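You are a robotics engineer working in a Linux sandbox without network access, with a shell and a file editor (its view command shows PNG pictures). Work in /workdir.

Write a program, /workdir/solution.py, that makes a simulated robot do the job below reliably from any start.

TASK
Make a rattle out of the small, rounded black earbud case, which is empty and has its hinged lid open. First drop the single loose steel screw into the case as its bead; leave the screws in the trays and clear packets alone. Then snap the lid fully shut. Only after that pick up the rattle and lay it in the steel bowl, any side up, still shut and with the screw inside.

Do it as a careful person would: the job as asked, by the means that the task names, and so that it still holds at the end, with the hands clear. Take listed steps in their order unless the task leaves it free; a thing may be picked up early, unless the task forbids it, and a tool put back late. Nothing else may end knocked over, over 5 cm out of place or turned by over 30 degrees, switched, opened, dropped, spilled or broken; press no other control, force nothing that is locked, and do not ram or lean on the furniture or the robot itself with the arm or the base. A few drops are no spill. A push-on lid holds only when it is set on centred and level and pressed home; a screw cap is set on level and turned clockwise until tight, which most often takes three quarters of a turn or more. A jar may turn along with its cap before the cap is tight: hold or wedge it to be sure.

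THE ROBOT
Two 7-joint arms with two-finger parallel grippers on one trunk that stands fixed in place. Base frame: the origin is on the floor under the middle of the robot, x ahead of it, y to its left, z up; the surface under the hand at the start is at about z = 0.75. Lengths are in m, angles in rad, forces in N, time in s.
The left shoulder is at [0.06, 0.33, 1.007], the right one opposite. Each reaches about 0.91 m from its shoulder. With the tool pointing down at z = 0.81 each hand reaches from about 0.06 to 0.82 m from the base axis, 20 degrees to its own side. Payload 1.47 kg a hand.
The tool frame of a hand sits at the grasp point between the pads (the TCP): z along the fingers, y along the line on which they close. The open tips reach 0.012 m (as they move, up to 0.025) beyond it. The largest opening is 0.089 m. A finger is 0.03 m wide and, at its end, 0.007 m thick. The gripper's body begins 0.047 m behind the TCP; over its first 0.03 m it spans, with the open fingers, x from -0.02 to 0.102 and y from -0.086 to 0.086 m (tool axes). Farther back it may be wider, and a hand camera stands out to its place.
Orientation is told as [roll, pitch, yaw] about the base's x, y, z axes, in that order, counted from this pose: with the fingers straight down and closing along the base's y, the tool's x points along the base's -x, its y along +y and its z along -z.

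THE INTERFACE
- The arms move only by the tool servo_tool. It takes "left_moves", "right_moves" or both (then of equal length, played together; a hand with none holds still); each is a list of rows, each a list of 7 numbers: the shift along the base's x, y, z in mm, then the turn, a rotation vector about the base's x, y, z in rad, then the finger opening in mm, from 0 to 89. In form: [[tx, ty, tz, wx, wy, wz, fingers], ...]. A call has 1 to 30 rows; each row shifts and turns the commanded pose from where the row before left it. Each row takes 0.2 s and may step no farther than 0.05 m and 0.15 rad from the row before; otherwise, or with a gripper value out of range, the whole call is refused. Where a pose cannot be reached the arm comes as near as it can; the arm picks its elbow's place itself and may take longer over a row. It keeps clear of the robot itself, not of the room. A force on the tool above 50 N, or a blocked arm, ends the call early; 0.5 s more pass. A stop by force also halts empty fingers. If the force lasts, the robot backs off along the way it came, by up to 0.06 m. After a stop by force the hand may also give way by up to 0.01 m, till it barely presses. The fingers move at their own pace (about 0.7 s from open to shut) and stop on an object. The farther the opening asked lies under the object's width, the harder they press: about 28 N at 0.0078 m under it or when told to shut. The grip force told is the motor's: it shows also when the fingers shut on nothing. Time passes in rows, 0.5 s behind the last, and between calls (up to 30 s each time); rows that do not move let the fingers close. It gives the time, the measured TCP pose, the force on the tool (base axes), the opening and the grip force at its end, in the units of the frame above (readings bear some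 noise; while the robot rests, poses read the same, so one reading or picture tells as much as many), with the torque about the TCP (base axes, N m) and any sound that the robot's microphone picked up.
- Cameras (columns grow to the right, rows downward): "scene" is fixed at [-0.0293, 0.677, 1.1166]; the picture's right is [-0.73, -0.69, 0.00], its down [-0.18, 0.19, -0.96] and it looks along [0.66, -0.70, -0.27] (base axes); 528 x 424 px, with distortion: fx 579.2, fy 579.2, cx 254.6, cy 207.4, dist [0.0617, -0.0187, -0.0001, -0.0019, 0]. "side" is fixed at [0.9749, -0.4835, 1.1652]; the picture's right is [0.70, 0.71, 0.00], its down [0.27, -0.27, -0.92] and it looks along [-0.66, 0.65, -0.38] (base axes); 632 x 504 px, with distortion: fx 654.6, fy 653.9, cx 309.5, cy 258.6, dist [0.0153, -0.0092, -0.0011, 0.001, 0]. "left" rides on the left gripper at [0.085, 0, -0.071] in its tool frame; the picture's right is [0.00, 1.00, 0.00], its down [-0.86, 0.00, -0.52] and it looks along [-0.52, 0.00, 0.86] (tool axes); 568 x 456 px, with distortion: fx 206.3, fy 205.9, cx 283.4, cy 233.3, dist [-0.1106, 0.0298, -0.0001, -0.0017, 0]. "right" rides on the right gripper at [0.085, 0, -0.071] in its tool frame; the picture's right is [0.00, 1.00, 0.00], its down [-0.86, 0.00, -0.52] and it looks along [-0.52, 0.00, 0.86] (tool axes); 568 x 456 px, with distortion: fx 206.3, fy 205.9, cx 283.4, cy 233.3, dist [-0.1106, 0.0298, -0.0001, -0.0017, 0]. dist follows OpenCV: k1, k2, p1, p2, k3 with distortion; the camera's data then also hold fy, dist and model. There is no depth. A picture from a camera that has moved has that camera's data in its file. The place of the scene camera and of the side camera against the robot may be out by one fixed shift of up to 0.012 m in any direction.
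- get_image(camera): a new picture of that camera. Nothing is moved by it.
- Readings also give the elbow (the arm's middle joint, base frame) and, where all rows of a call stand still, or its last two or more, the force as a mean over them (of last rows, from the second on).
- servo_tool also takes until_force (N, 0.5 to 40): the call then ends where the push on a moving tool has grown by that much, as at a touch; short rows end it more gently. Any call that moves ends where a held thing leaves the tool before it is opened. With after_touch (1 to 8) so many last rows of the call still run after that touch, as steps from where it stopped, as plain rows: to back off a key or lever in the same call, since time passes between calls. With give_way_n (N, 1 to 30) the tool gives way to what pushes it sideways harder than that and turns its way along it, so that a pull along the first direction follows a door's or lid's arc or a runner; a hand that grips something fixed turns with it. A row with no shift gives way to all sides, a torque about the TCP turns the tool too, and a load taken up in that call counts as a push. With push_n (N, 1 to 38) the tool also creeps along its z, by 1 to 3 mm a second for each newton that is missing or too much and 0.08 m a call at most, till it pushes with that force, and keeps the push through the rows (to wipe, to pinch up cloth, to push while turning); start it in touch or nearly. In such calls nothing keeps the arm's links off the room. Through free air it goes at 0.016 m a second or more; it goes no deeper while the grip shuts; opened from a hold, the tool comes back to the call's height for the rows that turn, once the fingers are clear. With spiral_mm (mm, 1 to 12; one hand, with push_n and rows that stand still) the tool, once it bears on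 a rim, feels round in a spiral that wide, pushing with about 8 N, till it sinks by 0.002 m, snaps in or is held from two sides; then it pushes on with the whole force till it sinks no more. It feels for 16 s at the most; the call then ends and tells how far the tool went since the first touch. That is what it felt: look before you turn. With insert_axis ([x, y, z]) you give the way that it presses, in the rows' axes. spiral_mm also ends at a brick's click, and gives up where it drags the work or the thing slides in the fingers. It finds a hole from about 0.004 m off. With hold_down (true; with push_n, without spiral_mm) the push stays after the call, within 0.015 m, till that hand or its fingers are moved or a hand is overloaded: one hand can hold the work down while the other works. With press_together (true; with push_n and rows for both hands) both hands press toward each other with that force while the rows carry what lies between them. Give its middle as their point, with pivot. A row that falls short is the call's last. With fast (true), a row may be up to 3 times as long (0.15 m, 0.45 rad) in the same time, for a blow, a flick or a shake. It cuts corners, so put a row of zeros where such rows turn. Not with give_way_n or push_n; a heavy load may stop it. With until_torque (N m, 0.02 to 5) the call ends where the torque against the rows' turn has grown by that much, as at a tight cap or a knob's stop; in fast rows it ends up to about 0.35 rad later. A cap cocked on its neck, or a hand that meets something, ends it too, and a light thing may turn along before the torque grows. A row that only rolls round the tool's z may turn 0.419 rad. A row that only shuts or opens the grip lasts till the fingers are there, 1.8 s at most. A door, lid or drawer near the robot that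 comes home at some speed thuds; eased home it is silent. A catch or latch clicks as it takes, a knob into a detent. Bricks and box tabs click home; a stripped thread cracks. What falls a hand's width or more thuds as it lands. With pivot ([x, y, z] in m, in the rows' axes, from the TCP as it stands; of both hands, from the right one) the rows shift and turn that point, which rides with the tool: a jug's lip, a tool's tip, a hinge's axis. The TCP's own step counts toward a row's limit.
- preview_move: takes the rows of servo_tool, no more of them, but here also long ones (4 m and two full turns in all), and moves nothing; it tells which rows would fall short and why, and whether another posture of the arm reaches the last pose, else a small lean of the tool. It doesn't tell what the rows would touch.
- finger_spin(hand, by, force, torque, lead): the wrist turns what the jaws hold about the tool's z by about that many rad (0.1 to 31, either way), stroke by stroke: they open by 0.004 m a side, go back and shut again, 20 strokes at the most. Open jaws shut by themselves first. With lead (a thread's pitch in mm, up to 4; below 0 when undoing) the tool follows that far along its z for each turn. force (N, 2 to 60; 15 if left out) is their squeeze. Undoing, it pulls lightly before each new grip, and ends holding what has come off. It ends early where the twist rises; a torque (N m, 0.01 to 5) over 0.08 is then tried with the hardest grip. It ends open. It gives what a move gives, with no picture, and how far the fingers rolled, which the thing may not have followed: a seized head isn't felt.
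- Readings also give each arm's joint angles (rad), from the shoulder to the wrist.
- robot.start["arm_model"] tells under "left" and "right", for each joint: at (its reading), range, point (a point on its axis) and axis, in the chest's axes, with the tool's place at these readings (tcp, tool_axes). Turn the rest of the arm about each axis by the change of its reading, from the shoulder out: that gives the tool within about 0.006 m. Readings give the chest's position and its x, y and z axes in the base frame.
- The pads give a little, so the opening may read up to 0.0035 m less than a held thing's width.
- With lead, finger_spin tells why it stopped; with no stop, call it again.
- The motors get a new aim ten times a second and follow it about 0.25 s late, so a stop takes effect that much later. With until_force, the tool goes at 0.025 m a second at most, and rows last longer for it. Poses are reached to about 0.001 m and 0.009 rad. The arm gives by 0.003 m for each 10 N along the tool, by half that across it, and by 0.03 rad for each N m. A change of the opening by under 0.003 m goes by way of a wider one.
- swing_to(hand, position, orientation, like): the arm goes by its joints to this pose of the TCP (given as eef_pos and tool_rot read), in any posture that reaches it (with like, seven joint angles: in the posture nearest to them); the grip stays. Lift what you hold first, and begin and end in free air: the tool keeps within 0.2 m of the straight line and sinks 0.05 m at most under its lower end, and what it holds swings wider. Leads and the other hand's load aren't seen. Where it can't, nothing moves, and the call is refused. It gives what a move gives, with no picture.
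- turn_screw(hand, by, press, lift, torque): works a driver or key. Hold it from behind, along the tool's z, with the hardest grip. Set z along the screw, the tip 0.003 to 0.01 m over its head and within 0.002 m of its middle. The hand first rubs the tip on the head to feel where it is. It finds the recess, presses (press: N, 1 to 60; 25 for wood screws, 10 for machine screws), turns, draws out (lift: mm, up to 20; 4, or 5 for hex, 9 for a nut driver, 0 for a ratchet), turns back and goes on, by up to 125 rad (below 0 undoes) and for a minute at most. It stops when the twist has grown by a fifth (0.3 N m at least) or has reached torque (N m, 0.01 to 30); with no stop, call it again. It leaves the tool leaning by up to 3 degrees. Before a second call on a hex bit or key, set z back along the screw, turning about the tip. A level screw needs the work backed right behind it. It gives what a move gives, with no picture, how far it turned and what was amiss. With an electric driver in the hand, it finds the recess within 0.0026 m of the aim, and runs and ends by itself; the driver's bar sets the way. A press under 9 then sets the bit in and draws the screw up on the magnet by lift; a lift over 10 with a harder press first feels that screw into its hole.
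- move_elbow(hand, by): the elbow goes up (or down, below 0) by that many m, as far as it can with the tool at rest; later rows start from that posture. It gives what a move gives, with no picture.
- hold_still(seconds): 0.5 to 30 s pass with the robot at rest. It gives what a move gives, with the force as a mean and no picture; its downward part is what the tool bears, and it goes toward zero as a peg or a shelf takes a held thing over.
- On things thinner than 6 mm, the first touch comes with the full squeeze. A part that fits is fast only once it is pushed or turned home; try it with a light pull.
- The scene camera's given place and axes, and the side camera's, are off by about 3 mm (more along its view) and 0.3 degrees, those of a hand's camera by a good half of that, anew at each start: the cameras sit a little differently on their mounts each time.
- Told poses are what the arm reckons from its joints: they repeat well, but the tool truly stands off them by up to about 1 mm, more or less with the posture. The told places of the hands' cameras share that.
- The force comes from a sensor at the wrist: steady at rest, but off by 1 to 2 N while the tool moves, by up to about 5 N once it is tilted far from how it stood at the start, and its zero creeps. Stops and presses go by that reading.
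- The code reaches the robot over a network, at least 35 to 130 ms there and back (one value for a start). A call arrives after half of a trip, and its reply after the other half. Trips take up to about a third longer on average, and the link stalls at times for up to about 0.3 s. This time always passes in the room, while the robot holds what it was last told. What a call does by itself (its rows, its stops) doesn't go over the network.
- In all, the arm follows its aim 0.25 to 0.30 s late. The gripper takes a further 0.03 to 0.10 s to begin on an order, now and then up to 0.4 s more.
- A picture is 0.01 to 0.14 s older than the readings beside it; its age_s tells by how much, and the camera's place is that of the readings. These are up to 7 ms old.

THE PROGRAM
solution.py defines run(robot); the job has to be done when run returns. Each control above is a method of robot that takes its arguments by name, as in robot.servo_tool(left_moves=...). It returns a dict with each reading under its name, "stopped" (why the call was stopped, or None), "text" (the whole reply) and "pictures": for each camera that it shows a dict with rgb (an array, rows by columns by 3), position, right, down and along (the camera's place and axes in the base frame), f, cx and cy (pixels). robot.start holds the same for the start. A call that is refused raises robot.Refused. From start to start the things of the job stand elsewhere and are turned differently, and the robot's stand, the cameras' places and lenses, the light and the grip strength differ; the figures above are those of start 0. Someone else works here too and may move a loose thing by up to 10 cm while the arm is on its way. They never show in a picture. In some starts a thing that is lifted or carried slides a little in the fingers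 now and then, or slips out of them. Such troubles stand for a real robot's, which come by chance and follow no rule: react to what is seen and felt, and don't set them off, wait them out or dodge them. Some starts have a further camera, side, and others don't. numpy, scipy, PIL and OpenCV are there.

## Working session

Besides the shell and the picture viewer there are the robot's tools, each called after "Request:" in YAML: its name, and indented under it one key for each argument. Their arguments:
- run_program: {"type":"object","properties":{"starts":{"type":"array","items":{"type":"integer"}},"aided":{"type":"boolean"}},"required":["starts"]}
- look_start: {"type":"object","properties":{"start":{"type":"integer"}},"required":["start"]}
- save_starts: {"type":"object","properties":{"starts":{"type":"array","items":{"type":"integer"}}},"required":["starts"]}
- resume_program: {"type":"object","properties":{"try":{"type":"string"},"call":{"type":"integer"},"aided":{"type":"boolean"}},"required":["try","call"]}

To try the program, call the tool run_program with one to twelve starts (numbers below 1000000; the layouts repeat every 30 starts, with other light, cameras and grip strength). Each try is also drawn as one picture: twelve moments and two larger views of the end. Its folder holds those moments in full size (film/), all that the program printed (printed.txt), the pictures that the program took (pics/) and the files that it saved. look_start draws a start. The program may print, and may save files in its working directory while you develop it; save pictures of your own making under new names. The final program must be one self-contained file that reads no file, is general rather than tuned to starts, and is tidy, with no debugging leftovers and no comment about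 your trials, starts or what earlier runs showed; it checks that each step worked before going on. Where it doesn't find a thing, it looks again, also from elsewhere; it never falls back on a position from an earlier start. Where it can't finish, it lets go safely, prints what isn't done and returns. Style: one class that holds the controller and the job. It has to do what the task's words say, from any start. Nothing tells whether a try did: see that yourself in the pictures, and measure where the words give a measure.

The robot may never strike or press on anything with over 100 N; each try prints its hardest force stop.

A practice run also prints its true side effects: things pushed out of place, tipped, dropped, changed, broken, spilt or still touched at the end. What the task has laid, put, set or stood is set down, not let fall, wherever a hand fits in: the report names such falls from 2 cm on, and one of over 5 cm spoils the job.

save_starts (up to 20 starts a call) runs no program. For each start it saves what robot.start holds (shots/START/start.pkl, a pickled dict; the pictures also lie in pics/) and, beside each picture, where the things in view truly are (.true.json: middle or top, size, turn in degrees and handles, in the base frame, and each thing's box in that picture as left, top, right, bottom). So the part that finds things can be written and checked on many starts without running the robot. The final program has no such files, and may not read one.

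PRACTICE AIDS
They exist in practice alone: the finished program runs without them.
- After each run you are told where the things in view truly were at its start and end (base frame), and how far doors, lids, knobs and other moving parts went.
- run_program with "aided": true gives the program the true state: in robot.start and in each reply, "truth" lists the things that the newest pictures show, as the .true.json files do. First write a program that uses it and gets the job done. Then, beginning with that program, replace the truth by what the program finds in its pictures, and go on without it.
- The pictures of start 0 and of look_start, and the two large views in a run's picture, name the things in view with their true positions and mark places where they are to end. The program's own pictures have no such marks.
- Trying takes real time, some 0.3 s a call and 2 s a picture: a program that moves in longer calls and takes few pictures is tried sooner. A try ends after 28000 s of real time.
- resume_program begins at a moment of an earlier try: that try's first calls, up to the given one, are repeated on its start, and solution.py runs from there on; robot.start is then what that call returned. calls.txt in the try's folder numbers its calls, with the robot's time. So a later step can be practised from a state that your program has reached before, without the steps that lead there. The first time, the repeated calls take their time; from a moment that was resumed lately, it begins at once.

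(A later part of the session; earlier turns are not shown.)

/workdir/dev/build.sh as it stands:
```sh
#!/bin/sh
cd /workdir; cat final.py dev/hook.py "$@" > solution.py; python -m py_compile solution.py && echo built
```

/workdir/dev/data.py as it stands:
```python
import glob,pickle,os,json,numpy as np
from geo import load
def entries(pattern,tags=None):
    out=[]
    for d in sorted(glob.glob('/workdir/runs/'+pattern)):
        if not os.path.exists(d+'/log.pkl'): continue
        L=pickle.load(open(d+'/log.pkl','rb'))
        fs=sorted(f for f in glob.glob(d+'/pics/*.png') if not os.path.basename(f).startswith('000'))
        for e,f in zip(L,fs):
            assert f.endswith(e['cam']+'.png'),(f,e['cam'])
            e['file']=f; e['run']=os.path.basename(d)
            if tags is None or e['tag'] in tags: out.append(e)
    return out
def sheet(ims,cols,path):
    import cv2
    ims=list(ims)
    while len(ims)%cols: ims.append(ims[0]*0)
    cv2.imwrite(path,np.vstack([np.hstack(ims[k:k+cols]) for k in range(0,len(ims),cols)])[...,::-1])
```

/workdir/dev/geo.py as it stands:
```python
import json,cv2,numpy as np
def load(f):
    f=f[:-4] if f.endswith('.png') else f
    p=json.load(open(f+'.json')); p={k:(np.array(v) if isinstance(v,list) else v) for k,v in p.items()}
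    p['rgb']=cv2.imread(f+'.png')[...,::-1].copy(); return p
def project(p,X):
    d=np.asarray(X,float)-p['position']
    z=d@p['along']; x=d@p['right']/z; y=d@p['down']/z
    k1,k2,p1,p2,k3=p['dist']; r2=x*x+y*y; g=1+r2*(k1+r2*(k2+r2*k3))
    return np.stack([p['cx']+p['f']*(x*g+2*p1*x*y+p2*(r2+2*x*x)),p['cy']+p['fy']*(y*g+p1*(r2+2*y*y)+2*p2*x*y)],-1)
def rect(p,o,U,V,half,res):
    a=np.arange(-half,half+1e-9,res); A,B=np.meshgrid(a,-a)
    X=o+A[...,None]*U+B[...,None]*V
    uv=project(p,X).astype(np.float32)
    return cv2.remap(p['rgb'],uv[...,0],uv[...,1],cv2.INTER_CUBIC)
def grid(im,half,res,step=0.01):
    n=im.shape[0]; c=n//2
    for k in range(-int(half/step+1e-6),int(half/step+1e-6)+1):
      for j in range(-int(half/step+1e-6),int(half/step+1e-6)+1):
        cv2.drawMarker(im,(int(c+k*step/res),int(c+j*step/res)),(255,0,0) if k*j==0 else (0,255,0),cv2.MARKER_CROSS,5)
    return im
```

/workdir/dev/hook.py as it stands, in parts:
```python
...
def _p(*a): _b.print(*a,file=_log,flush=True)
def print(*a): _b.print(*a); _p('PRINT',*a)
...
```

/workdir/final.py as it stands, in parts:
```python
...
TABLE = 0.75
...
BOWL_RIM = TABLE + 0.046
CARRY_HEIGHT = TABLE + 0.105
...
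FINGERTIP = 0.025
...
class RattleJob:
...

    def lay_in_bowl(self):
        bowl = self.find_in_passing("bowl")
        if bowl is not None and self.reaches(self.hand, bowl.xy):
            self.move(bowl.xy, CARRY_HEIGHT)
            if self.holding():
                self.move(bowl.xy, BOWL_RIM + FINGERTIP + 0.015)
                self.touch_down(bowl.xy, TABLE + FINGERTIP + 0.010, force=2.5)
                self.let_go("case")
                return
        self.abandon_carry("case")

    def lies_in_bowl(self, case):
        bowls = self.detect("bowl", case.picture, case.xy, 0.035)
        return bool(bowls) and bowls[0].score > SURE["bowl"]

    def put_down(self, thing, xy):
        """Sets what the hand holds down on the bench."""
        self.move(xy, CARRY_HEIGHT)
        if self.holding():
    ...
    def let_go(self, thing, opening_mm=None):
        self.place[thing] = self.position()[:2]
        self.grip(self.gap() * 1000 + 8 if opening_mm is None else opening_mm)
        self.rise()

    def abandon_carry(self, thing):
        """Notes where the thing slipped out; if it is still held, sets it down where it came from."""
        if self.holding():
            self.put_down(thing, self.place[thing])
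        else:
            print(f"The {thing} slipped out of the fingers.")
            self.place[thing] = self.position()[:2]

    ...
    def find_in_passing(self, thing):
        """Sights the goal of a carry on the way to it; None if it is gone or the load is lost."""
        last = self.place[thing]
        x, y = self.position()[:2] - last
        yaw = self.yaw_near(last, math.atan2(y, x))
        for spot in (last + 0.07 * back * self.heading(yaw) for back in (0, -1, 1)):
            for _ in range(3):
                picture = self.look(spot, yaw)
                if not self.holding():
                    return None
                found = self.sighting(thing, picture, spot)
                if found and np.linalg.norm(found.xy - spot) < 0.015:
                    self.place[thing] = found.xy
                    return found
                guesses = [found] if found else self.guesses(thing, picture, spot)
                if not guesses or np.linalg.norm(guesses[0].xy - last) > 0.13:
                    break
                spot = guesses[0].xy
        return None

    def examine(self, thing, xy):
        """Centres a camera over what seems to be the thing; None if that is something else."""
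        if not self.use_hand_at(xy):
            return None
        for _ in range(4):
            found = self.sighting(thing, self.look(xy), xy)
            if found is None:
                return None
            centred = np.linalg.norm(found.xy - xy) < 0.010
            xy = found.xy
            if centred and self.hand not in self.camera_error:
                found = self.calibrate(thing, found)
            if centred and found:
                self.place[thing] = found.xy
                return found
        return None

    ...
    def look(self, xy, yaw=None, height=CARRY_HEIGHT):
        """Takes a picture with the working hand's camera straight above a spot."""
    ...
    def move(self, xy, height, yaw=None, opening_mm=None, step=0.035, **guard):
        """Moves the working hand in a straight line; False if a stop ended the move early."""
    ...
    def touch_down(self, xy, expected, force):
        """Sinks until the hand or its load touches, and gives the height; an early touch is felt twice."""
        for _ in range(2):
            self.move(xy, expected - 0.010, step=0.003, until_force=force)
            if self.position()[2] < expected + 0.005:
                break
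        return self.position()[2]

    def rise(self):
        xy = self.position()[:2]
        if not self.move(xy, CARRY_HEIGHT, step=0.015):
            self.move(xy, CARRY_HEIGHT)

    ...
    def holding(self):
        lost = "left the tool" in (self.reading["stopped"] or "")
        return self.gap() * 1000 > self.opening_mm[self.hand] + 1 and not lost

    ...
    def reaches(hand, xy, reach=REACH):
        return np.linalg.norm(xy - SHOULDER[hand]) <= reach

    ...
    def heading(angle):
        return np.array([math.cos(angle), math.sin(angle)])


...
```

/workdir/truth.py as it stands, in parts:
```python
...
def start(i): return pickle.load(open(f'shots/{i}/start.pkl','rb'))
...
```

Request:
run_program:
  starts: [0,9,5,12]
  aided: true

```text
start 0: the program ran to its end; ended at 455 s after 272 calls; force stops 0; side effects: screw on the floor; earbud case on the floor; picture: runs/023_start0/film.png
truly, at the start (base frame, m): screw middle [0.532, 0.034, 0.752], turned 43.0 degrees; earbud case middle [0.599, -0.117, 0.76], turned -42.0 degrees; earbud case lid middle [0.62, -0.094, 0.789], turned to 100.0 degrees (shut 0.0, open 100.0); steel bowl middle [0.59, 0.33, 0.773], turned 149.0 degrees; blanking plate middle [0.654, 0.024, 0.768], turned 180.0 degrees; black phone middle [0.699, -0.149, 0.759], turned -71.0 degrees
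truly, at the end (base frame, m): screw middle [-0.108, 0.325, 0.006], turned 168.0 degrees; earbud case middle [-0.114, 0.319, 0.018], turned -109.0 degrees; earbud case lid middle [-0.113, 0.319, 0.004], turned to -0.0 degrees (shut 0.0, open 100.0); steel bowl middle [0.59, 0.33, 0.773], turned 149.0 degrees; green card scrap middle [0.71, 0.534, 0.753], its own corners [[0.681, 0.55, 0.753], [0.716, 0.501, 0.753], [0.739, 0.518, 0.752], [0.704, 0.566, 0.754]], 100% lying open; jute sacking middle [0.724, -0.344, 0.76], its own corners [[0.521, -0.113, 0.753], [0.619, -0.646, 0.752], [0.949, -0.586, 0.754], [0.846, -0.077, 0.754]], 70% lying open; clear wrapper middle [0.734, 0.425, 0.754], its own corners [[0.763, 0.368, 0.752], [0.78, 0.467, 0.752], [0.71, 0.483, 0.755], [0.685, 0.386, 0.752]], 98% lying open
truly, parts that move: earbud case lid turns from 0 (shut) to 100 (open) degrees: 100 at the start, -0 to 100 on the way, -0 at the end; piano switch rocker turns from 0 (shut) to 10 (open) degrees: 0 at the start, 0 to 0 on the way, 0 at the end; piano switch rocker turns from 0 (shut) to 10 (open) degrees: 0 at the start, 0 to 0 on the way, 0 at the end; piano switch rocker turns from 0 (shut) to 10 (open) degrees: 0 at the start, 0 to 0 on the way, 0 at the end; piano switch rocker turns from 0 (shut) to 10 (open) degrees: -0 at the start, -0 to -0 on the way, -0 at the end
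The case slipped out of the fingers.
The case slipped out of the fingers.
Stopped: the case was not found.
Not done: the rattle is not in the bowl.

start 9: the program ran to its end; ended at 212 s after 138 calls; force stops 0; side effects: cover was pushed out of place; cover was pushed out of place; cover was pushed out of place; cover was pushed out of place; picture: runs/023_start9/film.png
truly, at the start (base frame, m): screw middle [0.441, -0.189, 0.752], turned -10.0 degrees; earbud case middle [0.549, -0.117, 0.76], turned -42.0 degrees; earbud case lid middle [0.57, -0.094, 0.789], turned to 100.0 degrees (shut 0.0, open 100.0); steel bowl middle [0.552, 0.264, 0.773], turned -71.0 degrees; blanking plate middle [0.604, 0.024, 0.768], turned 180.0 degrees; blanking plate middle [0.668, 0.035, 0.782], turned -97.0 degrees; blanking plate middle [0.653, 0.027, 0.766], turned 37.0 degrees; blanking plate middle [0.656, 0.0, 0.765], turned -180.0 degrees; green bottle cap middle [0.641, -0.038, 0.762], turned -90.0 degrees; blanking plate middle [0.692, 0.039, 0.764], turned -97.0 degrees; black phone middle [0.649, -0.149, 0.759], turned -71.0 degrees; fennel sachet middle [0.655, -0.039, 0.754], its own corners [[0.614, -0.004, 0.754], [0.614, -0.074, 0.754], [0.695, -0.074, 0.754], [0.695, -0.004, 0.754]], 100% lying open; blanking plate middle [0.726, 0.011, 0.774], turned 152.0 degrees; jute sacking middle [0.674, -0.344, 0.76], its own corners [[0.472, -0.115, 0.753], [0.569, -0.646, 0.752], [0.899, -0.586, 0.754], [0.796, -0.077, 0.754]], 70% lying open; socket insert middle [0.721, 0.022, 0.76], turned 7.0 degrees; piano switch rocker middle [0.779, 0.223, 0.771], turned to 0.0 degrees (shut 0.0, open 10.0)
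truly, at the end (base frame, m): screw middle [0.619, 0.072, 0.762], turned 15.0 degrees; earbud case middle [0.624, 0.058, 0.763], turned 105.0 degrees; earbud case lid middle [0.624, 0.06, 0.777], turned to -0.0 degrees (shut 0.0, open 100.0); steel bowl middle [0.552, 0.264, 0.773], turned -71.0 degrees; jute sacking middle [0.673, -0.344, 0.76], its own corners [[0.47, -0.111, 0.753], [0.569, -0.646, 0.752], [0.899, -0.586, 0.754], [0.796, -0.077, 0.754]], 70% lying open; green card scrap middle [0.66, 0.534, 0.753], its own corners [[0.631, 0.55, 0.753], [0.666, 0.501, 0.753], [0.689, 0.518, 0.752], [0.654, 0.566, 0.754]], 100% lying open; clear wrapper middle [0.684, 0.425, 0.754], its own corners [[0.713, 0.368, 0.752], [0.73, 0.467, 0.752], [0.66, 0.483, 0.755], [0.635, 0.386, 0.752]], 98% lying open
truly, parts that move: earbud case lid turns from 0 (shut) to 100 (open) degrees: 100 at the start, -0 to 100 on the way, -0 at the end; piano switch rocker turns from 0 (shut) to 10 (open) degrees: 0 at the start, 0 to 0 on the way, 0 at the end
The case slipped out of the fingers.
The case slipped out of the fingers.
The case slipped out of the fingers.
Stopped: the case is out of reach.
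Not done: the rattle is not in the bowl.

start 5: the program ran to its end; ended at 240 s after 148 calls; force stops 0; side effects: none; picture: runs/023_start5/film.png
truly, at the start (base frame, m): screw middle [0.35, 0.082, 0.752], turned -8.0 degrees; earbud case middle [0.499, -0.167, 0.76], turned -42.0 degrees; earbud case lid middle [0.52, -0.144, 0.789], turned to 100.0 degrees (shut 0.0, open 100.0); steel bowl middle [0.445, 0.21, 0.773], turned -86.0 degrees; blanking plate middle [0.554, -0.026, 0.768], turned 180.0 degrees; blanking plate middle [0.618, -0.015, 0.782], turned -97.0 degrees; blanking plate middle [0.603, -0.023, 0.766], turned 37.0 degrees; blanking plate middle [0.606, -0.05, 0.765], turned -180.0 degrees; blanking plate middle [0.642, -0.011, 0.764], turned -97.0 degrees; green bottle cap middle [0.591, -0.088, 0.762], turned -90.0 degrees; fennel sachet middle [0.605, -0.089, 0.754], its own corners [[0.564, -0.054, 0.754], [0.564, -0.124, 0.754], [0.645, -0.124, 0.754], [0.645, -0.054, 0.754]], 100% lying open; blanking plate middle [0.676, -0.039, 0.774], turned 152.0 degrees; black phone middle [0.599, -0.199, 0.759], turned -71.0 degrees; socket insert middle [0.671, -0.028, 0.76], turned 7.0 degrees; piano switch rocker middle [0.729, 0.173, 0.771], turned to 0.0 degrees (shut 0.0, open 10.0); wrapped piano switch middle [0.729, 0.173, 0.761], turned 105.0 degrees
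truly, at the end (base frame, m): screw middle [0.448, 0.208, 0.763], turned 41.0 degrees; earbud case middle [0.444, 0.21, 0.775], turned 92.0 degrees; earbud case lid middle [0.443, 0.21, 0.761], turned to -0.0 degrees (shut 0.0, open 100.0); steel bowl middle [0.445, 0.21, 0.773], turned -86.0 degrees; green card scrap middle [0.61, 0.484, 0.753], its own corners [[0.581, 0.5, 0.753], [0.616, 0.451, 0.753], [0.639, 0.468, 0.752], [0.604, 0.516, 0.754]], 100% lying open; jute sacking middle [0.623, -0.394, 0.76], its own corners [[0.42, -0.163, 0.753], [0.519, -0.696, 0.752], [0.849, -0.636, 0.754], [0.746, -0.127, 0.754]], 70% lying open; clear wrapper middle [0.634, 0.375, 0.754], its own corners [[0.663, 0.318, 0.752], [0.68, 0.417, 0.752], [0.61, 0.433, 0.755], [0.585, 0.336, 0.752]], 98% lying open; black phone middle [0.6, -0.2, 0.759], turned -70.0 degrees; clear wrapper middle [0.698, 0.561, 0.755], its own corners [[0.652, 0.536, 0.752], [0.726, 0.518, 0.764], [0.745, 0.582, 0.752], [0.667, 0.605, 0.754]], 95% lying open
truly, parts that move: earbud case lid turns from 0 (shut) to 100 (open) degrees: 100 at the start, -0 to 100 on the way, -0 at the end; piano switch rocker turns from 0 (shut) to 10 (open) degrees: 0 at the start, 0 to 0 on the way, 0 at the end
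The case slipped out of the fingers.
The case slipped out of the fingers.
The case slipped out of the fingers.
The rattle lies shut in the bowl.

start 12: the program ran to its end; ended at 496 s after 290 calls; force stops 0; side effects: earbud case on the floor; picture: runs/023_start12/film.png
truly, at the start (base frame, m): screw middle [0.386, 0.097, 0.752], turned -168.0 degrees; earbud case middle [0.549, -0.117, 0.76], turned -42.0 degrees; earbud case lid middle [0.57, -0.094, 0.789], turned to 100.0 degrees (shut 0.0, open 100.0); steel bowl middle [0.489, 0.241, 0.773], turned 16.0 degrees; blanking plate middle [0.604, 0.024, 0.768], turned 180.0 degrees; black phone middle [0.649, -0.149, 0.759], turned -71.0 degrees; blanking plate middle [0.668, 0.035, 0.782], turned -97.0 degrees; blanking plate middle [0.653, 0.027, 0.766], turned 37.0 degrees; blanking plate middle [0.656, 0.0, 0.765], turned -180.0 degrees; green bottle cap middle [0.641, -0.038, 0.762], turned -90.0 degrees; jute sacking middle [0.674, -0.344, 0.76], its own corners [[0.472, -0.115, 0.753], [0.569, -0.646, 0.752], [0.899, -0.586, 0.754], [0.796, -0.077, 0.754]], 70% lying open; blanking plate middle [0.692, 0.039, 0.764], turned -97.0 degrees; fennel sachet middle [0.655, -0.039, 0.754], its own corners [[0.614, -0.004, 0.754], [0.614, -0.074, 0.754], [0.695, -0.074, 0.754], [0.695, -0.004, 0.754]], 100% lying open
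truly, at the end (base frame, m): screw middle [0.316, 0.221, 0.008], turned -57.0 degrees; earbud case middle [0.327, 0.227, 0.007], turned -134.0 degrees; earbud case lid middle [0.326, 0.227, 0.021], turned to -0.0 degrees (shut 0.0, open 100.0); steel bowl middle [0.489, 0.241, 0.773], turned 16.0 degrees; jute sacking middle [0.673, -0.344, 0.76], its own corners [[0.47, -0.113, 0.753], [0.569, -0.646, 0.752], [0.899, -0.586, 0.754], [0.796, -0.077, 0.754]], 70% lying open; green card scrap middle [0.66, 0.534, 0.753], its own corners [[0.631, 0.55, 0.753], [0.666, 0.501, 0.753], [0.689, 0.518, 0.752], [0.654, 0.566, 0.754]], 100% lying open; clear wrapper middle [0.684, 0.425, 0.754], its own corners [[0.713, 0.368, 0.752], [0.73, 0.467, 0.752], [0.66, 0.483, 0.755], [0.635, 0.386, 0.752]], 98% lying open
truly, parts that move: earbud case lid turns from 0 (shut) to 100 (open) degrees: 100 at the start, -0 to 100 on the way, -0 at the end; piano switch rocker turns from 0 (shut) to 10 (open) degrees: 0 at the start, 0 to 0 on the way, 0 at the end
The case slipped out of the fingers.
The case slipped out of the fingers.
The case slipped out of the fingers.
Stopped: the case was not found.
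Not done: the rattle is not in the bowl.
```

```bash
cd /workdir; for d in runs/023_*; do echo == $d; awk '/relay \[/{f=1} f' $d/log.txt | grep -E "RES|relay \[|pick_case>grip|SIGHT case \[|PRINT [SN]" | sed -e 's/ J .*//' -e 's/carry_rattle>//' | cut -c1-150 | head -24; done
```

```text
== runs/023_start0
PRINT relay [0.51698276 0.05239655]
65 110.9 r pick_case>grip [0.5998, -0.116, 0.7788] [0.006, -0.003, 2.444] F [0.0, 0.1, 0.5] gap 0.0422
   SIGHT case [0.5199 0.0502] 320 score 0.82 False ERR [ 0.9 -0.8] -1
   SIGHT case [0.5206 0.0497] 321 score 0.80 False ERR [ 1.6 -1.3] 0
82 143.7 l pick_case>grip [0.5191, 0.051, 0.7797] [-0.001, -0.002, 2.463] F [-0.2, -0.3, -0.3] gap 0.0422
RES 2 fell by [10. 12.] [0.529, 0.063, 0.768] 180 lid -0.0
   SIGHT case [0.5311 0.0621] 327 score 0.80 False ERR [ 2.1 -0.9] -0
   SIGHT case [0.5311 0.0616] 328 score 0.79 False ERR [ 2.1 -1.4] 1
   SIGHT case [0.5311 0.0616] 328 score 0.80 False ERR [ 2.1 -1.4] 1
100 167.0 l pick_case>grip [0.5294, 0.0625, 0.7779] [0.0, -0.004, 2.581] F [0.3, -0.3, -0.1] gap 0.0422
RES 1 fell by [-644.  256.] [-0.114, 0.319, 0.018] 180 lid -0.0
PRINT Stopped: the case was not found.
PRINT Not done: the rattle is not in the bowl.
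== runs/023_start12
PRINT relay [0.44622414 0.03216379]
65 112.3 r pick_case>grip [0.5509, -0.1142, 0.7791] [0.004, -0.002, 2.443] F [0.1, -0.3, 0.0] gap 0.0421
   SIGHT case [0.4475 0.0301] 320 score 0.84 False ERR [0.5 0.1] 0
   SIGHT case [0.449  0.0316] 323 score 0.76 False ERR [2.  1.6] 3
82 145.4 l pick_case>grip [0.4472, 0.033, 0.7794] [-0.002, 0.005, 2.494] F [-0.2, 0.1, 0.0] gap 0.0421
RES 2 fell by [-28. -52.] [0.419, -0.019, 0.757] 0 lid -0.0
   SIGHT case [ 0.421  -0.0206] 291 score 0.75 False ERR [ 2.  -1.6] -1
   SIGHT case [ 0.4206 -0.0206] 291 score 0.73 False ERR [ 1.5 -1.6] -1
102 175.3 l pick_case>grip [0.4197, -0.019, 0.7792] [-0.007, -0.002, 1.941] F [-0.6, 0.5, 2.3] gap 0.0421
RES 1 fell by [-20.  69.] [0.399, 0.05, 0.757] 0 lid -0.0
   SIGHT case [0.4008 0.0491] 299 score 0.75 False ERR [ 1.8 -0.9] -2
   SIGHT case [0.4018 0.0483] 302 score 0.76 False ERR [ 2.8 -1.7] 1
122 206.3 l pick_case>grip [0.4, 0.0499, 0.7786] [0.005, 0.0, 2.128] F [0.0, 0.2, -0.1] gap 0.0421
RES 0 fell by [-73. 177.] [0.327, 0.227, 0.007] 0 lid -0.0
PRINT Stopped: the case was not found.
PRINT Not done: the rattle is not in the bowl.
== runs/023_start5
PRINT relay [0.465      0.06756897]
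65 111.8 r pick_case>grip [0.4987, -0.1638, 0.7788] [0.0, 0.005, 2.464] F [0.2, -0.4, 0.3] gap 0.0423
   SIGHT case [0.467  0.0656] 321 score 0.82 False ERR [ 0.  -0.4] 1
   SIGHT case [0.4682 0.0661] 320 score 0.77 False ERR [1.2 0.1] 0
82 143.1 l pick_case>grip [0.4662, 0.0679, 0.7784] [-0.003, -0.002, 2.445] F [-0.1, 0.3, -0.1] gap 0.0421
RES 2 fell by [38. 25.] [0.504, 0.093, 0.771] 90 lid -0.0
   SIGHT case [0.5104 0.1014] 139 score 0.76 False ERR [6.4 8.3] -1
   SIGHT case [0.5035 0.1014] 141 score 0.80 False ERR [-0.5  8.3] 1
   SIGHT case [0.5035 0.1014] 141 score 0.75 False ERR [-0.5  8.3] 1
100 165.2 l pick_case>grip [0.505, 0.1002, 0.7794] [0.002, -0.002, 2.461] F [0.0, 0.0, -0.1] gap 0.026
RES 1 fell by [32. 37.] [0.537, 0.137, 0.768] 180 lid -0.0
   SIGHT case [0.539  0.1391] 251 score 0.82 False ERR [2.  2.1] 0
   SIGHT case [0.5373 0.1351] 251 score 0.76 False ERR [ 0.3 -1.9] 0
   SIGHT case [0.5385 0.1371] 255 score 0.75 False ERR [1.5 0.1] 4
118 189.3 l pick_case>grip [0.5393, 0.1401, 0.7787] [0.0, -0.005, 1.311] F [-0.4, 0.1, 0.0] gap 0.0423
RES 0 fell by [ 10. -20.] [0.549, 0.12, 0.769] 178 lid -0.0
   SIGHT case [0.5489 0.1184] 250 score 0.80 False ERR [-0.1 -1.6] -2
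   SIGHT case [0.5484 0.1191] 252 score 0.75 False ERR [-0.6 -0.9] 0
   SIGHT case [0.5482 0.1191] 252 score 0.76 False ERR [-0.8 -0.9] 0
136 215.5 l pick_case>grip [0.5495, 0.1213, 0.7786] [0.0, -0.003, 1.258] F [-0.2, -0.2, -0.1] gap 0.0423
   SIGHT case [0.4422 0.2108] 92 score 0.80 False ERR [-1.8  0.8] 0
== runs/023_start9
PRINT relay [0.47012069 0.04006897]
65 105.3 r pick_case>grip [0.5484, -0.1167, 0.7792] [0.002, 0.0, 2.407] F [0.0, 0.0, 0.2] gap 0.042
   SIGHT case [0.4724 0.0393] 318 score 0.84 False ERR [ 0.5 -0.7] 1
   SIGHT case [0.4722 0.0386] 318 score 0.74 False ERR [ 0.2 -1.4] 1
82 136.6 l pick_case>grip [0.4707, 0.0397, 0.7789] [0.0, 0.003, 2.414] F [-0.1, 0.2, 0.1] gap 0.042
RES 2 fell by [ 5. -2.] [0.475, 0.038, 0.771] 90 lid -0.0
   SIGHT case [0.474  0.0449] 143 score 0.75 False ERR [-1.   6.9] 1
   SIGHT case [0.474  0.0449] 142 score 0.78 False ERR [-1.   6.9] 0
98 156.9 l pick_case>grip [0.4762, 0.0438, 0.779] [0.0, 0.003, 2.485] F [0.2, 0.0, 0.1] gap 0.026
RES 1 fell by [84.  6.] [0.559, 0.05, 0.757] 0 lid -0.0
   SIGHT case [0.5609 0.0487] 127 score 0.83 False ERR [ 1.9 -1.3] -2
   SIGHT case [0.5599 0.0492] 129 score 0.78 False ERR [ 0.9 -0.8] 0
   SIGHT case [0.5594 0.0487] 129 score 0.81 False ERR [ 0.4 -1.3] 0
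120 186.1 l pick_case>grip [0.5611, 0.047, 0.7794] [0.0, -0.004, 2.253] F [0.0, 0.0, 0.0] gap 0.042
RES 0 fell by [63. 11.] [0.624, 0.058, 0.763] 7 lid -0.0
   SIGHT case [0.6217 0.0563] 289 score 0.63 False ERR [-2.3 -1.7] 4
   SIGHT case [0.6225 0.0606] 100 score 0.70 False ERR [-1.5  2.6] -5
PRINT Stopped: the case is out of reach.
PRINT Not done: the rattle is not in the bowl.
```

```bash
cd /workdir && python - <<'E'
import glob,pickle,numpy as np,os,re
for d in sorted(glob.glob('runs/*')):
    if not os.path.exists(d+'/log.pkl'): continue
    L=pickle.load(open(d+'/log.pkl','rb'))
    try: B=[(e['n'],e['tag'],np.array(e['T']['steel bowl']['centre'][:2])) for e in L if 'steel bowl' in e['T']]
    except Exception: continue
    lines={int(l.split()[0]):l for l in open(d+'/log.txt') if l[:1].isdigit() and 'PIC' not in l}
    for a,b in zip(B,B[1:]):
        if np.linalg.norm(a[2]-b[2])>0.004:
            l=lines.get(b[0]-1,'').split()
            print(d[5:],a[0],a[1][-28:],a[2],'->',b[0],b[1][-36:],b[2],l[1:3],l[4:7])
E
```

```text
007_start16 42 find>examine>look [0.621 0.185] -> 46 carry_rattle>find>examine>look [0.557 0.241] ['83.0', 'l'] ['[0.539,', '0.2062,', '0.8547]']
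014_start8 44 find>examine>look [0.453 0.189] -> 46 carry_rattle>find>examine>look [0.402 0.26 ] ['80.8', 'r'] ['[0.403,', '0.121,', '0.8545]']
016_start0 68 d_for_trip>find>examine>look [0.589 0.332] -> 76 find_in_passing>find_in_passing>look [0.585 0.327] ['131.7', 'l'] ['[0.5652,', '0.2518,', '0.8543]']
020_start31 48 find>examine>look [0.392 0.191] -> 50 carry_rattle>find>examine>look [0.458 0.2  ] ['86.0', 'r'] ['[0.3499,', '0.121,', '0.8556]']
020_start31 50 rry_rattle>find>examine>look [0.458 0.2  ] -> 52 carry_rattle>find>look [0.467 0.202] ['87.2', 'r'] ['[0.3471,', '0.1214,', '0.9103]']
020_start42 48 find>examine>look [0.489 0.241] -> 52 carry_rattle>find>examine>look [0.5   0.283] ['91.5', 'l'] ['[0.4068,', '0.2567,', '0.8546]']
020_start42 52 rry_rattle>find>examine>look [0.5   0.283] -> 54 carry_rattle>find>examine>look [0.507 0.312] ['92.5', 'l'] ['[0.4147,', '0.2876,', '0.8555]']
021_start66 67 find>examine>look [0.554 0.101] -> 69 carry_rattle>find>examine>look [0.476 0.066] ['108.7', 'r'] ['[0.4903,', '0.0457,', '0.855]']
```

```bash
cd /workdir && grep -h "lay_in_bowl>touch_down" runs/020_*/log.txt runs/014_*/log.txt | awk '{print $7}' | tr '\n' ' '; python - <<'E'
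s=open('final.py').read()
old=s[s.index('    def lay_in_bowl('):s.index('    def lies_in_bowl(')]
new='''    def lay_in_bowl(self):
        """Sets the case down in the bowl; if it bears on something higher up, lifts it and looks again."""
        for _ in range(3):
            bowl = self.find_in_passing("bowl")
            if bowl is None or not self.reaches(self.hand, bowl.xy):
                break
            self.move(bowl.xy, CARRY_HEIGHT)
            if not self.holding():
                break
            self.move(bowl.xy, BOWL_RIM + FINGERTIP + 0.015)
            touched = self.touch_down(bowl.xy, TABLE + FINGERTIP + 0.010, force=2.5)
            if touched < TABLE + FINGERTIP + 0.030 or not self.holding():
                self.let_go("case")
                return
            self.rise()
        self.abandon_carry("case")

'''
s=s.replace(old,new)
s=s.replace('''            for _ in range(3):
                picture = self.look(spot, yaw)''','''            for _ in range(4):
                picture = self.look(spot, yaw)''')
s=s.replace("np.linalg.norm(found.xy - spot) < 0.015:","np.linalg.norm(found.xy - spot) < 0.006:")
open('final.py','w').write(s)
E
cat > dev/x13.py <<'E'
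class _X(_Dev):
    left=1
    def find_in_passing(s,thing):
        f=super().find_in_passing(thing)
        if thing=='bowl' and s.left and f:
            s.left-=1; k=int(s.robot.T['screw']['centre'][2]*0+abs(s.robot.start['left_eef_pos'][0])*1e4)%3
            off=(0.03,0.055,0.075)[k]; f.xy=f.xy+off*s.heading(math.pi); _p('PRINT offset',off)
        return f
_JOB=_X
E
sh dev/build.sh dev/x13.py; python - <<'E'
import pickle
for s in range(12):
    d=pickle.load(open(f'/workdir/shots/{s}/start.pkl','rb')); print(s,int(d['left_eef_pos'][0]*1e4)%3,end=' | ')
E
```

```text
0.784] 0.7849] 0.7836] 0.7842] 0.784] 0.784] 0.7839] 0.7839] 0.7842] 0.7946] 0.7945] 0.7829] 0.7838] 0.7839] 0.7838] 0.7832] 0.7846] 0.7841] 0.7848] 0.7839] 0.784] built
0 2 | 1 2 | 2 1 | 3 1 | 4 1 | 5 1 | 6 1 | 7 2 | 8 0 | 9 2 | 10 2 | 11 2 | 
```

```bash
cd /workdir && f=$(grep -l "lay_in_bowl>touch_down.*0.794[56]\]" runs/020_*/log.txt runs/014_*/log.txt); echo $f; grep -B9 -A9 "lay_in_bowl>touch_down.*0.7946\]" $f | sed -e 's/ J .*\] \[/ [/' -e 's/ J .*//' | cut -c1-200
```

```text
runs/020_start42/log.txt
62 104.8 l carry_rattle>pick_case>move [0.5491, -0.1158, 0.815] [-0.005, -0.002, 2.438] F [0.0, -0.3, 0.9] gap 0.0653
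63 107.0 l carry_rattle>pick_case>move [0.5496, -0.1161, 0.7787] [0.005, 0.007, 2.438] F [0.1, -0.3, 0.2] gap 0.0653
64 108.9 l carry_rattle>pick_case>grip [0.5495, -0.1161, 0.7787] [0.005, 0.007, 2.438] F [-0.1, -0.3, 0.4] gap 0.0424
65 110.7 l carry_rattle>pick_case>rise>move [0.5497, -0.1158, 0.854] [-0.005, -0.002, 2.438] F [0.1, -0.3, -0.4] gap 0.0424
66 115.1 l lay_in_bowl>find_in_passing>look>move [0.516, 0.2278, 0.8566] [0.003, -0.002, -1.468] F [0.5, -0.5, 0.1] gap 0.042
67 PIC carry_rattle>lay_in_bowl>find_in_passing>look
   SIGHT bowl [0.506 0.312] 0 score 0.66  ERR [-1.  0.] -17
68 116.4 l carry_rattle>lay_in_bowl>move [0.5057, 0.3119, 0.8545] [-0.003, 0.002, -1.47] F [0.1, -0.3, -0.4] gap 0.042
69 117.1 l carry_rattle>lay_in_bowl>move [0.5062, 0.3122, 0.837] [0.005, -0.004, -1.468] F [0.1, -0.4, -0.1] gap 0.042
70 120.8 l carry_rattle>lay_in_bowl>touch_down>move [0.5066, 0.3119, 0.7946] [0.0, 0.003, -1.47] F [0.4, 0.0, 0.3] gap 0.042 ['stopped in row 16 (left hand): the force on the tool changed by as much a
71 121.9 l carry_rattle>lay_in_bowl>touch_down>move [0.5061, 0.3118, 0.7945] [0.0, 0.002, -1.47] F [0.1, -0.4, 0.7] gap 0.042 ['stopped in row 2 (left hand): the force on the tool changed by as much a
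72 122.9 l carry_rattle>lay_in_bowl>let_go>grip [0.5061, 0.3118, 0.7945] [-0.002, 0.002, -1.47] F [0.3, -0.4, 0.5] gap 0.0501
73 124.4 l lay_in_bowl>let_go>rise>move [0.5055, 0.3117, 0.855] [0.0, 0.002, -1.47] F [0.0, -0.4, 0.1] gap 0.0501
74 127.8 l find>examine>look>move [0.4217, 0.3161, 0.8547] [-0.002, 0.0, 3.1] F [0.3, -0.5, 0.2] gap 0.0501
75 PIC find>examine>look
   SIGHT case [0.5091 0.3148] 94 score 0.78 False ERR [-0.9  1.8] -2
76 129.8 l clear_hands>park>move [0.4214, 0.3159, 0.9004] [-0.002, 0.001, 3.103] F [0.5, 0.1, 0.2] gap 0.0501
77 131.4 l clear_hands>park>move [0.3596, 0.42, 0.9998] [0.009, 0.0, -2.855] F [-0.3, -0.4, 0.2] gap 0.0501
PRINT The rattle lies shut in the bowl.
```

Request:
run_program:
  starts: [8,5,7]
  aided: true

```text
start 8: the program ran to its end; ended at 131 s after 75 calls; force stops 0; side effects: none; picture: runs/024_start8/film.png
truly, at the start (base frame, m): screw middle [0.418, -0.042, 0.752], turned 180.0 degrees; earbud case middle [0.499, -0.167, 0.76], turned -42.0 degrees; earbud case lid middle [0.52, -0.144, 0.789], turned to 100.0 degrees (shut 0.0, open 100.0); steel bowl middle [0.453, 0.189, 0.773], turned 140.0 degrees; blanking plate middle [0.554, -0.026, 0.768], turned 180.0 degrees; blanking plate middle [0.618, -0.015, 0.782], turned -97.0 degrees; blanking plate middle [0.603, -0.023, 0.766], turned 37.0 degrees; blanking plate middle [0.606, -0.05, 0.765], turned -180.0 degrees; green bottle cap middle [0.591, -0.088, 0.762], turned -90.0 degrees; blanking plate middle [0.642, -0.011, 0.764], turned -97.0 degrees; fennel sachet middle [0.605, -0.089, 0.754], its own corners [[0.564, -0.054, 0.754], [0.564, -0.124, 0.754], [0.645, -0.124, 0.754], [0.645, -0.054, 0.754]], 100% lying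 open; blanking plate middle [0.676, -0.039, 0.774], turned 152.0 degrees; socket insert middle [0.671, -0.028, 0.76], turned 7.0 degrees; piano switch rocker middle [0.729, 0.173, 0.771], turned to 0.0 degrees (shut 0.0, open 10.0); black phone middle [0.599, -0.199, 0.759], turned -71.0 degrees; wrapped piano switch middle [0.729, 0.173, 0.761], turned 105.0 degrees
truly, at the end (base frame, m): screw middle [0.445, 0.186, 0.765], turned 96.0 degrees; earbud case middle [0.455, 0.189, 0.764], turned 0.0 degrees; earbud case lid middle [0.455, 0.188, 0.778], turned to -0.0 degrees (shut 0.0, open 100.0); steel bowl middle [0.454, 0.19, 0.773], turned 140.0 degrees; green card scrap middle [0.61, 0.484, 0.753], its own corners [[0.581, 0.5, 0.753], [0.616, 0.451, 0.753], [0.639, 0.468, 0.752], [0.604, 0.516, 0.754]], 100% lying open; jute sacking middle [0.623, -0.394, 0.76], its own corners [[0.42, -0.163, 0.753], [0.518, -0.696, 0.752], [0.849, -0.636, 0.754], [0.746, -0.127, 0.754]], 70% lying open; clear wrapper middle [0.634, 0.375, 0.754], its own corners [[0.663, 0.318, 0.752], [0.68, 0.417, 0.752], [0.61, 0.433, 0.755], [0.585, 0.336, 0.752]], 98% lying open; black phone middle [0.6, -0.2, 0.759], turned -70.0 degrees; clear wrapper middle [0.698, 0.561, 0.755], its own corners [[0.652, 0.536, 0.752], [0.726, 0.518, 0.764], [0.745, 0.582, 0.752], [0.667, 0.605, 0.754]], 95% lying open
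truly, parts that move: earbud case lid turns from 0 (shut) to 100 (open) degrees: 100 at the start, -0 to 100 on the way, -0 at the end; piano switch rocker turns from 0 (shut) to 10 (open) degrees: 0 at the start, 0 to 0 on the way, 0 at the end
The rattle lies shut in the bowl.

start 5: the program ran to its end; ended at 141 s after 81 calls; force stops 0; side effects: none; picture: runs/024_start5/film.png
truly, at the start (base frame, m): screw middle [0.35, 0.082, 0.752], turned -8.0 degrees; earbud case middle [0.499, -0.167, 0.76], turned -42.0 degrees; earbud case lid middle [0.52, -0.144, 0.789], turned to 100.0 degrees (shut 0.0, open 100.0); steel bowl middle [0.445, 0.21, 0.773], turned -86.0 degrees; blanking plate middle [0.554, -0.026, 0.768], turned 180.0 degrees; blanking plate middle [0.618, -0.015, 0.782], turned -97.0 degrees; blanking plate middle [0.603, -0.023, 0.766], turned 37.0 degrees; blanking plate middle [0.606, -0.05, 0.765], turned -180.0 degrees; blanking plate middle [0.642, -0.011, 0.764], turned -97.0 degrees; green bottle cap middle [0.591, -0.088, 0.762], turned -90.0 degrees; fennel sachet middle [0.605, -0.089, 0.754], its own corners [[0.564, -0.054, 0.754], [0.564, -0.124, 0.754], [0.645, -0.124, 0.754], [0.645, -0.054, 0.754]], 100% lying open; blanking plate middle [0.676, -0.039, 0.774], turned 152.0 degrees; black phone middle [0.599, -0.199, 0.759], turned -71.0 degrees; socket insert middle [0.671, -0.028, 0.76], turned 7.0 degrees; piano switch rocker middle [0.729, 0.173, 0.771], turned to 0.0 degrees (shut 0.0, open 10.0); wrapped piano switch middle [0.729, 0.173, 0.761], turned 105.0 degrees
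truly, at the end (base frame, m): screw middle [0.438, 0.21, 0.765], turned -92.0 degrees; earbud case middle [0.447, 0.209, 0.764], turned -1.0 degrees; earbud case lid middle [0.447, 0.208, 0.778], turned to 0.0 degrees (shut 0.0, open 100.0); steel bowl middle [0.445, 0.21, 0.773], turned -86.0 degrees; green card scrap middle [0.61, 0.484, 0.753], its own corners [[0.581, 0.5, 0.753], [0.616, 0.451, 0.753], [0.639, 0.468, 0.752], [0.604, 0.516, 0.754]], 100% lying open; jute sacking middle [0.623, -0.394, 0.76], its own corners [[0.42, -0.162, 0.753], [0.519, -0.696, 0.752], [0.849, -0.636, 0.754], [0.746, -0.127, 0.754]], 70% lying open; clear wrapper middle [0.634, 0.375, 0.754], its own corners [[0.663, 0.318, 0.752], [0.68, 0.417, 0.752], [0.61, 0.433, 0.755], [0.585, 0.336, 0.752]], 98% lying open; black phone middle [0.6, -0.2, 0.759], turned -70.0 degrees; clear wrapper middle [0.698, 0.561, 0.755], its own corners [[0.652, 0.536, 0.752], [0.726, 0.518, 0.764], [0.745, 0.582, 0.752], [0.667, 0.605, 0.754]], 95% lying open
truly, parts that move: earbud case lid turns from 0 (shut) to 100 (open) degrees: 100 at the start, -0 to 100 on the way, 0 at the end; piano switch rocker turns from 0 (shut) to 10 (open) degrees: 0 at the start, 0 to 0 on the way, 0 at the end
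The rattle lies shut in the bowl.

start 7: the program ran to its end; ended at 138 s after 79 calls; force stops 0; side effects: none; picture: runs/024_start7/film.png
truly, at the start (base frame, m): screw middle [0.465, 0.048, 0.752], turned 177.0 degrees; earbud case middle [0.499, -0.117, 0.76], turned -42.0 degrees; earbud case lid middle [0.52, -0.094, 0.789], turned to 100.0 degrees (shut 0.0, open 100.0); steel bowl middle [0.501, 0.288, 0.773], turned 126.0 degrees; blanking plate middle [0.554, 0.024, 0.768], turned 180.0 degrees; black phone middle [0.599, -0.149, 0.759], turned -71.0 degrees; green bottle cap middle [0.591, -0.038, 0.762], turned -90.0 degrees; blanking plate middle [0.618, 0.035, 0.782], turned -97.0 degrees; blanking plate middle [0.603, 0.027, 0.766], turned 37.0 degrees; fennel sachet middle [0.605, -0.039, 0.754], its own corners [[0.564, -0.004, 0.754], [0.564, -0.074, 0.754], [0.645, -0.074, 0.754], [0.645, -0.004, 0.754]], 100% lying open; blanking plate middle [0.606, 0.0, 0.765], turned -180.0 degrees; jute sacking middle [0.624, -0.344, 0.76], its own corners [[0.422, -0.115, 0.753], [0.519, -0.646, 0.752], [0.849, -0.586, 0.754], [0.746, -0.077, 0.754]], 70% lying open; blanking plate middle [0.642, 0.039, 0.764], turned -97.0 degrees; small oil bottle middle [0.703, -0.104, 0.765], turned 111.0 degrees; blanking plate middle [0.676, 0.011, 0.774], turned 152.0 degrees; socket insert middle [0.671, 0.022, 0.76], turned 7.0 degrees
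truly, at the end (base frame, m): screw middle [0.496, 0.284, 0.765], turned 89.0 degrees; earbud case middle [0.505, 0.287, 0.764], turned 0.0 degrees; earbud case lid middle [0.505, 0.286, 0.778], turned to -0.0 degrees (shut 0.0, open 100.0); steel bowl middle [0.503, 0.287, 0.773], turned 126.0 degrees; jute sacking middle [0.623, -0.344, 0.76], its own corners [[0.42, -0.113, 0.753], [0.519, -0.646, 0.752], [0.849, -0.586, 0.754], [0.746, -0.077, 0.754]], 70% lying open; clear wrapper middle [0.634, 0.425, 0.754], its own corners [[0.663, 0.368, 0.752], [0.68, 0.467, 0.752], [0.61, 0.483, 0.755], [0.585, 0.386, 0.752]], 98% lying open; green card scrap middle [0.61, 0.534, 0.753], its own corners [[0.581, 0.55, 0.753], [0.616, 0.501, 0.753], [0.639, 0.518, 0.752], [0.604, 0.566, 0.754]], 100% lying open; black phone middle [0.6, -0.15, 0.759], turned -70.0 degrees
truly, parts that move: earbud case lid turns from 0 (shut) to 100 (open) degrees: 100 at the start, -0 to 100 on the way, -0 at the end; piano switch rocker turns from 0 (shut) to 10 (open) degrees: 0 at the start, 0 to 0 on the way, 0 at the end
The rattle lies shut in the bowl.
```

```bash
cd /workdir; for d in runs/024_*; do grep -E "offset|lay_in_bowl>touch_down" $d/log.txt | awk '{ if($1=="PRINT") printf "%s ",$0; else printf "%s ",$7}'; echo; done; python - <<'E'
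import sys; sys.path[:0]=['/workdir/dev']
import cv2
from data import entries,sheet
ims=[]
for r in ('020_start42','020_start39'):
    e=[e for e in entries(r) if 'lay_in_bowl' in e['tag']][-1]
    ims.append(cv2.resize(cv2.imread(e['file'])[150:400,160:410,::-1],None,fx=2,fy=2))
sheet(ims,2,'/workdir/dev/v.png')
E
```

```text
PRINT offset 0.055 0.8209] 0.8209] 0.7824] 
PRINT offset 0.075 0.8198] 0.8197] 0.7821] 
PRINT offset 0.03 0.8199] 0.8196] 0.7831] 
```

View /workdir/dev/v.png

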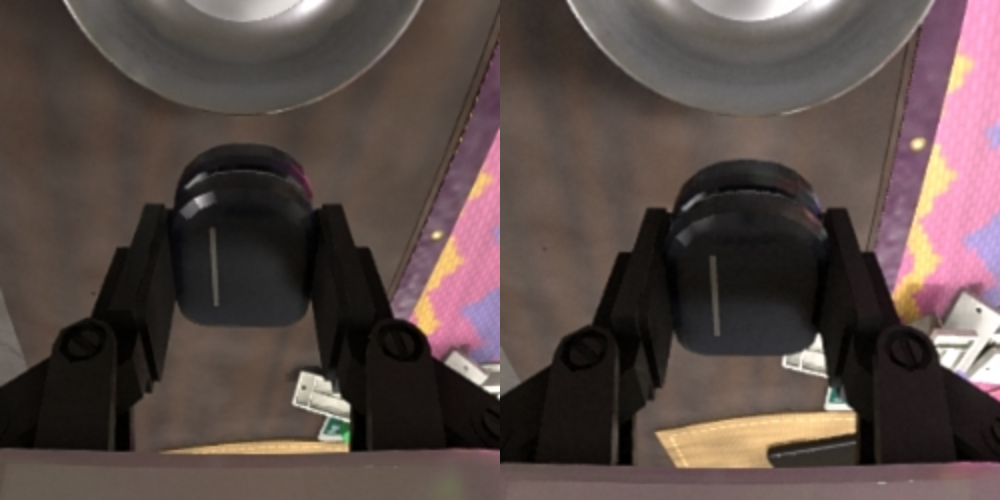

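```bash
cd /workdir && awk 'length>120{print FILENAME": "FNR": "length}' final.py; python -m pyflakes final.py 2>&1 | head; python - <<'E'
import re
s=open('/workdir/final.py').read()
for m in re.findall(r'def (\w+)',s)+re.findall(r'^([A-Z_]+) =',s,re.M):
    if len(re.findall(r'\b'+m+r'\b',s))<2: print('unused',m)
print(re.findall(r'open\(|pickle|truth|import \w+',s))
E
cp final.py dev/final_v5.py; cp final.py solution.py
```

```text
python3.13: No module named pyflakes
unused __init__
['import math', 'import SimpleNamespace', 'import cv2', 'import numpy', 'import ndimage', 'import Rotation']
```

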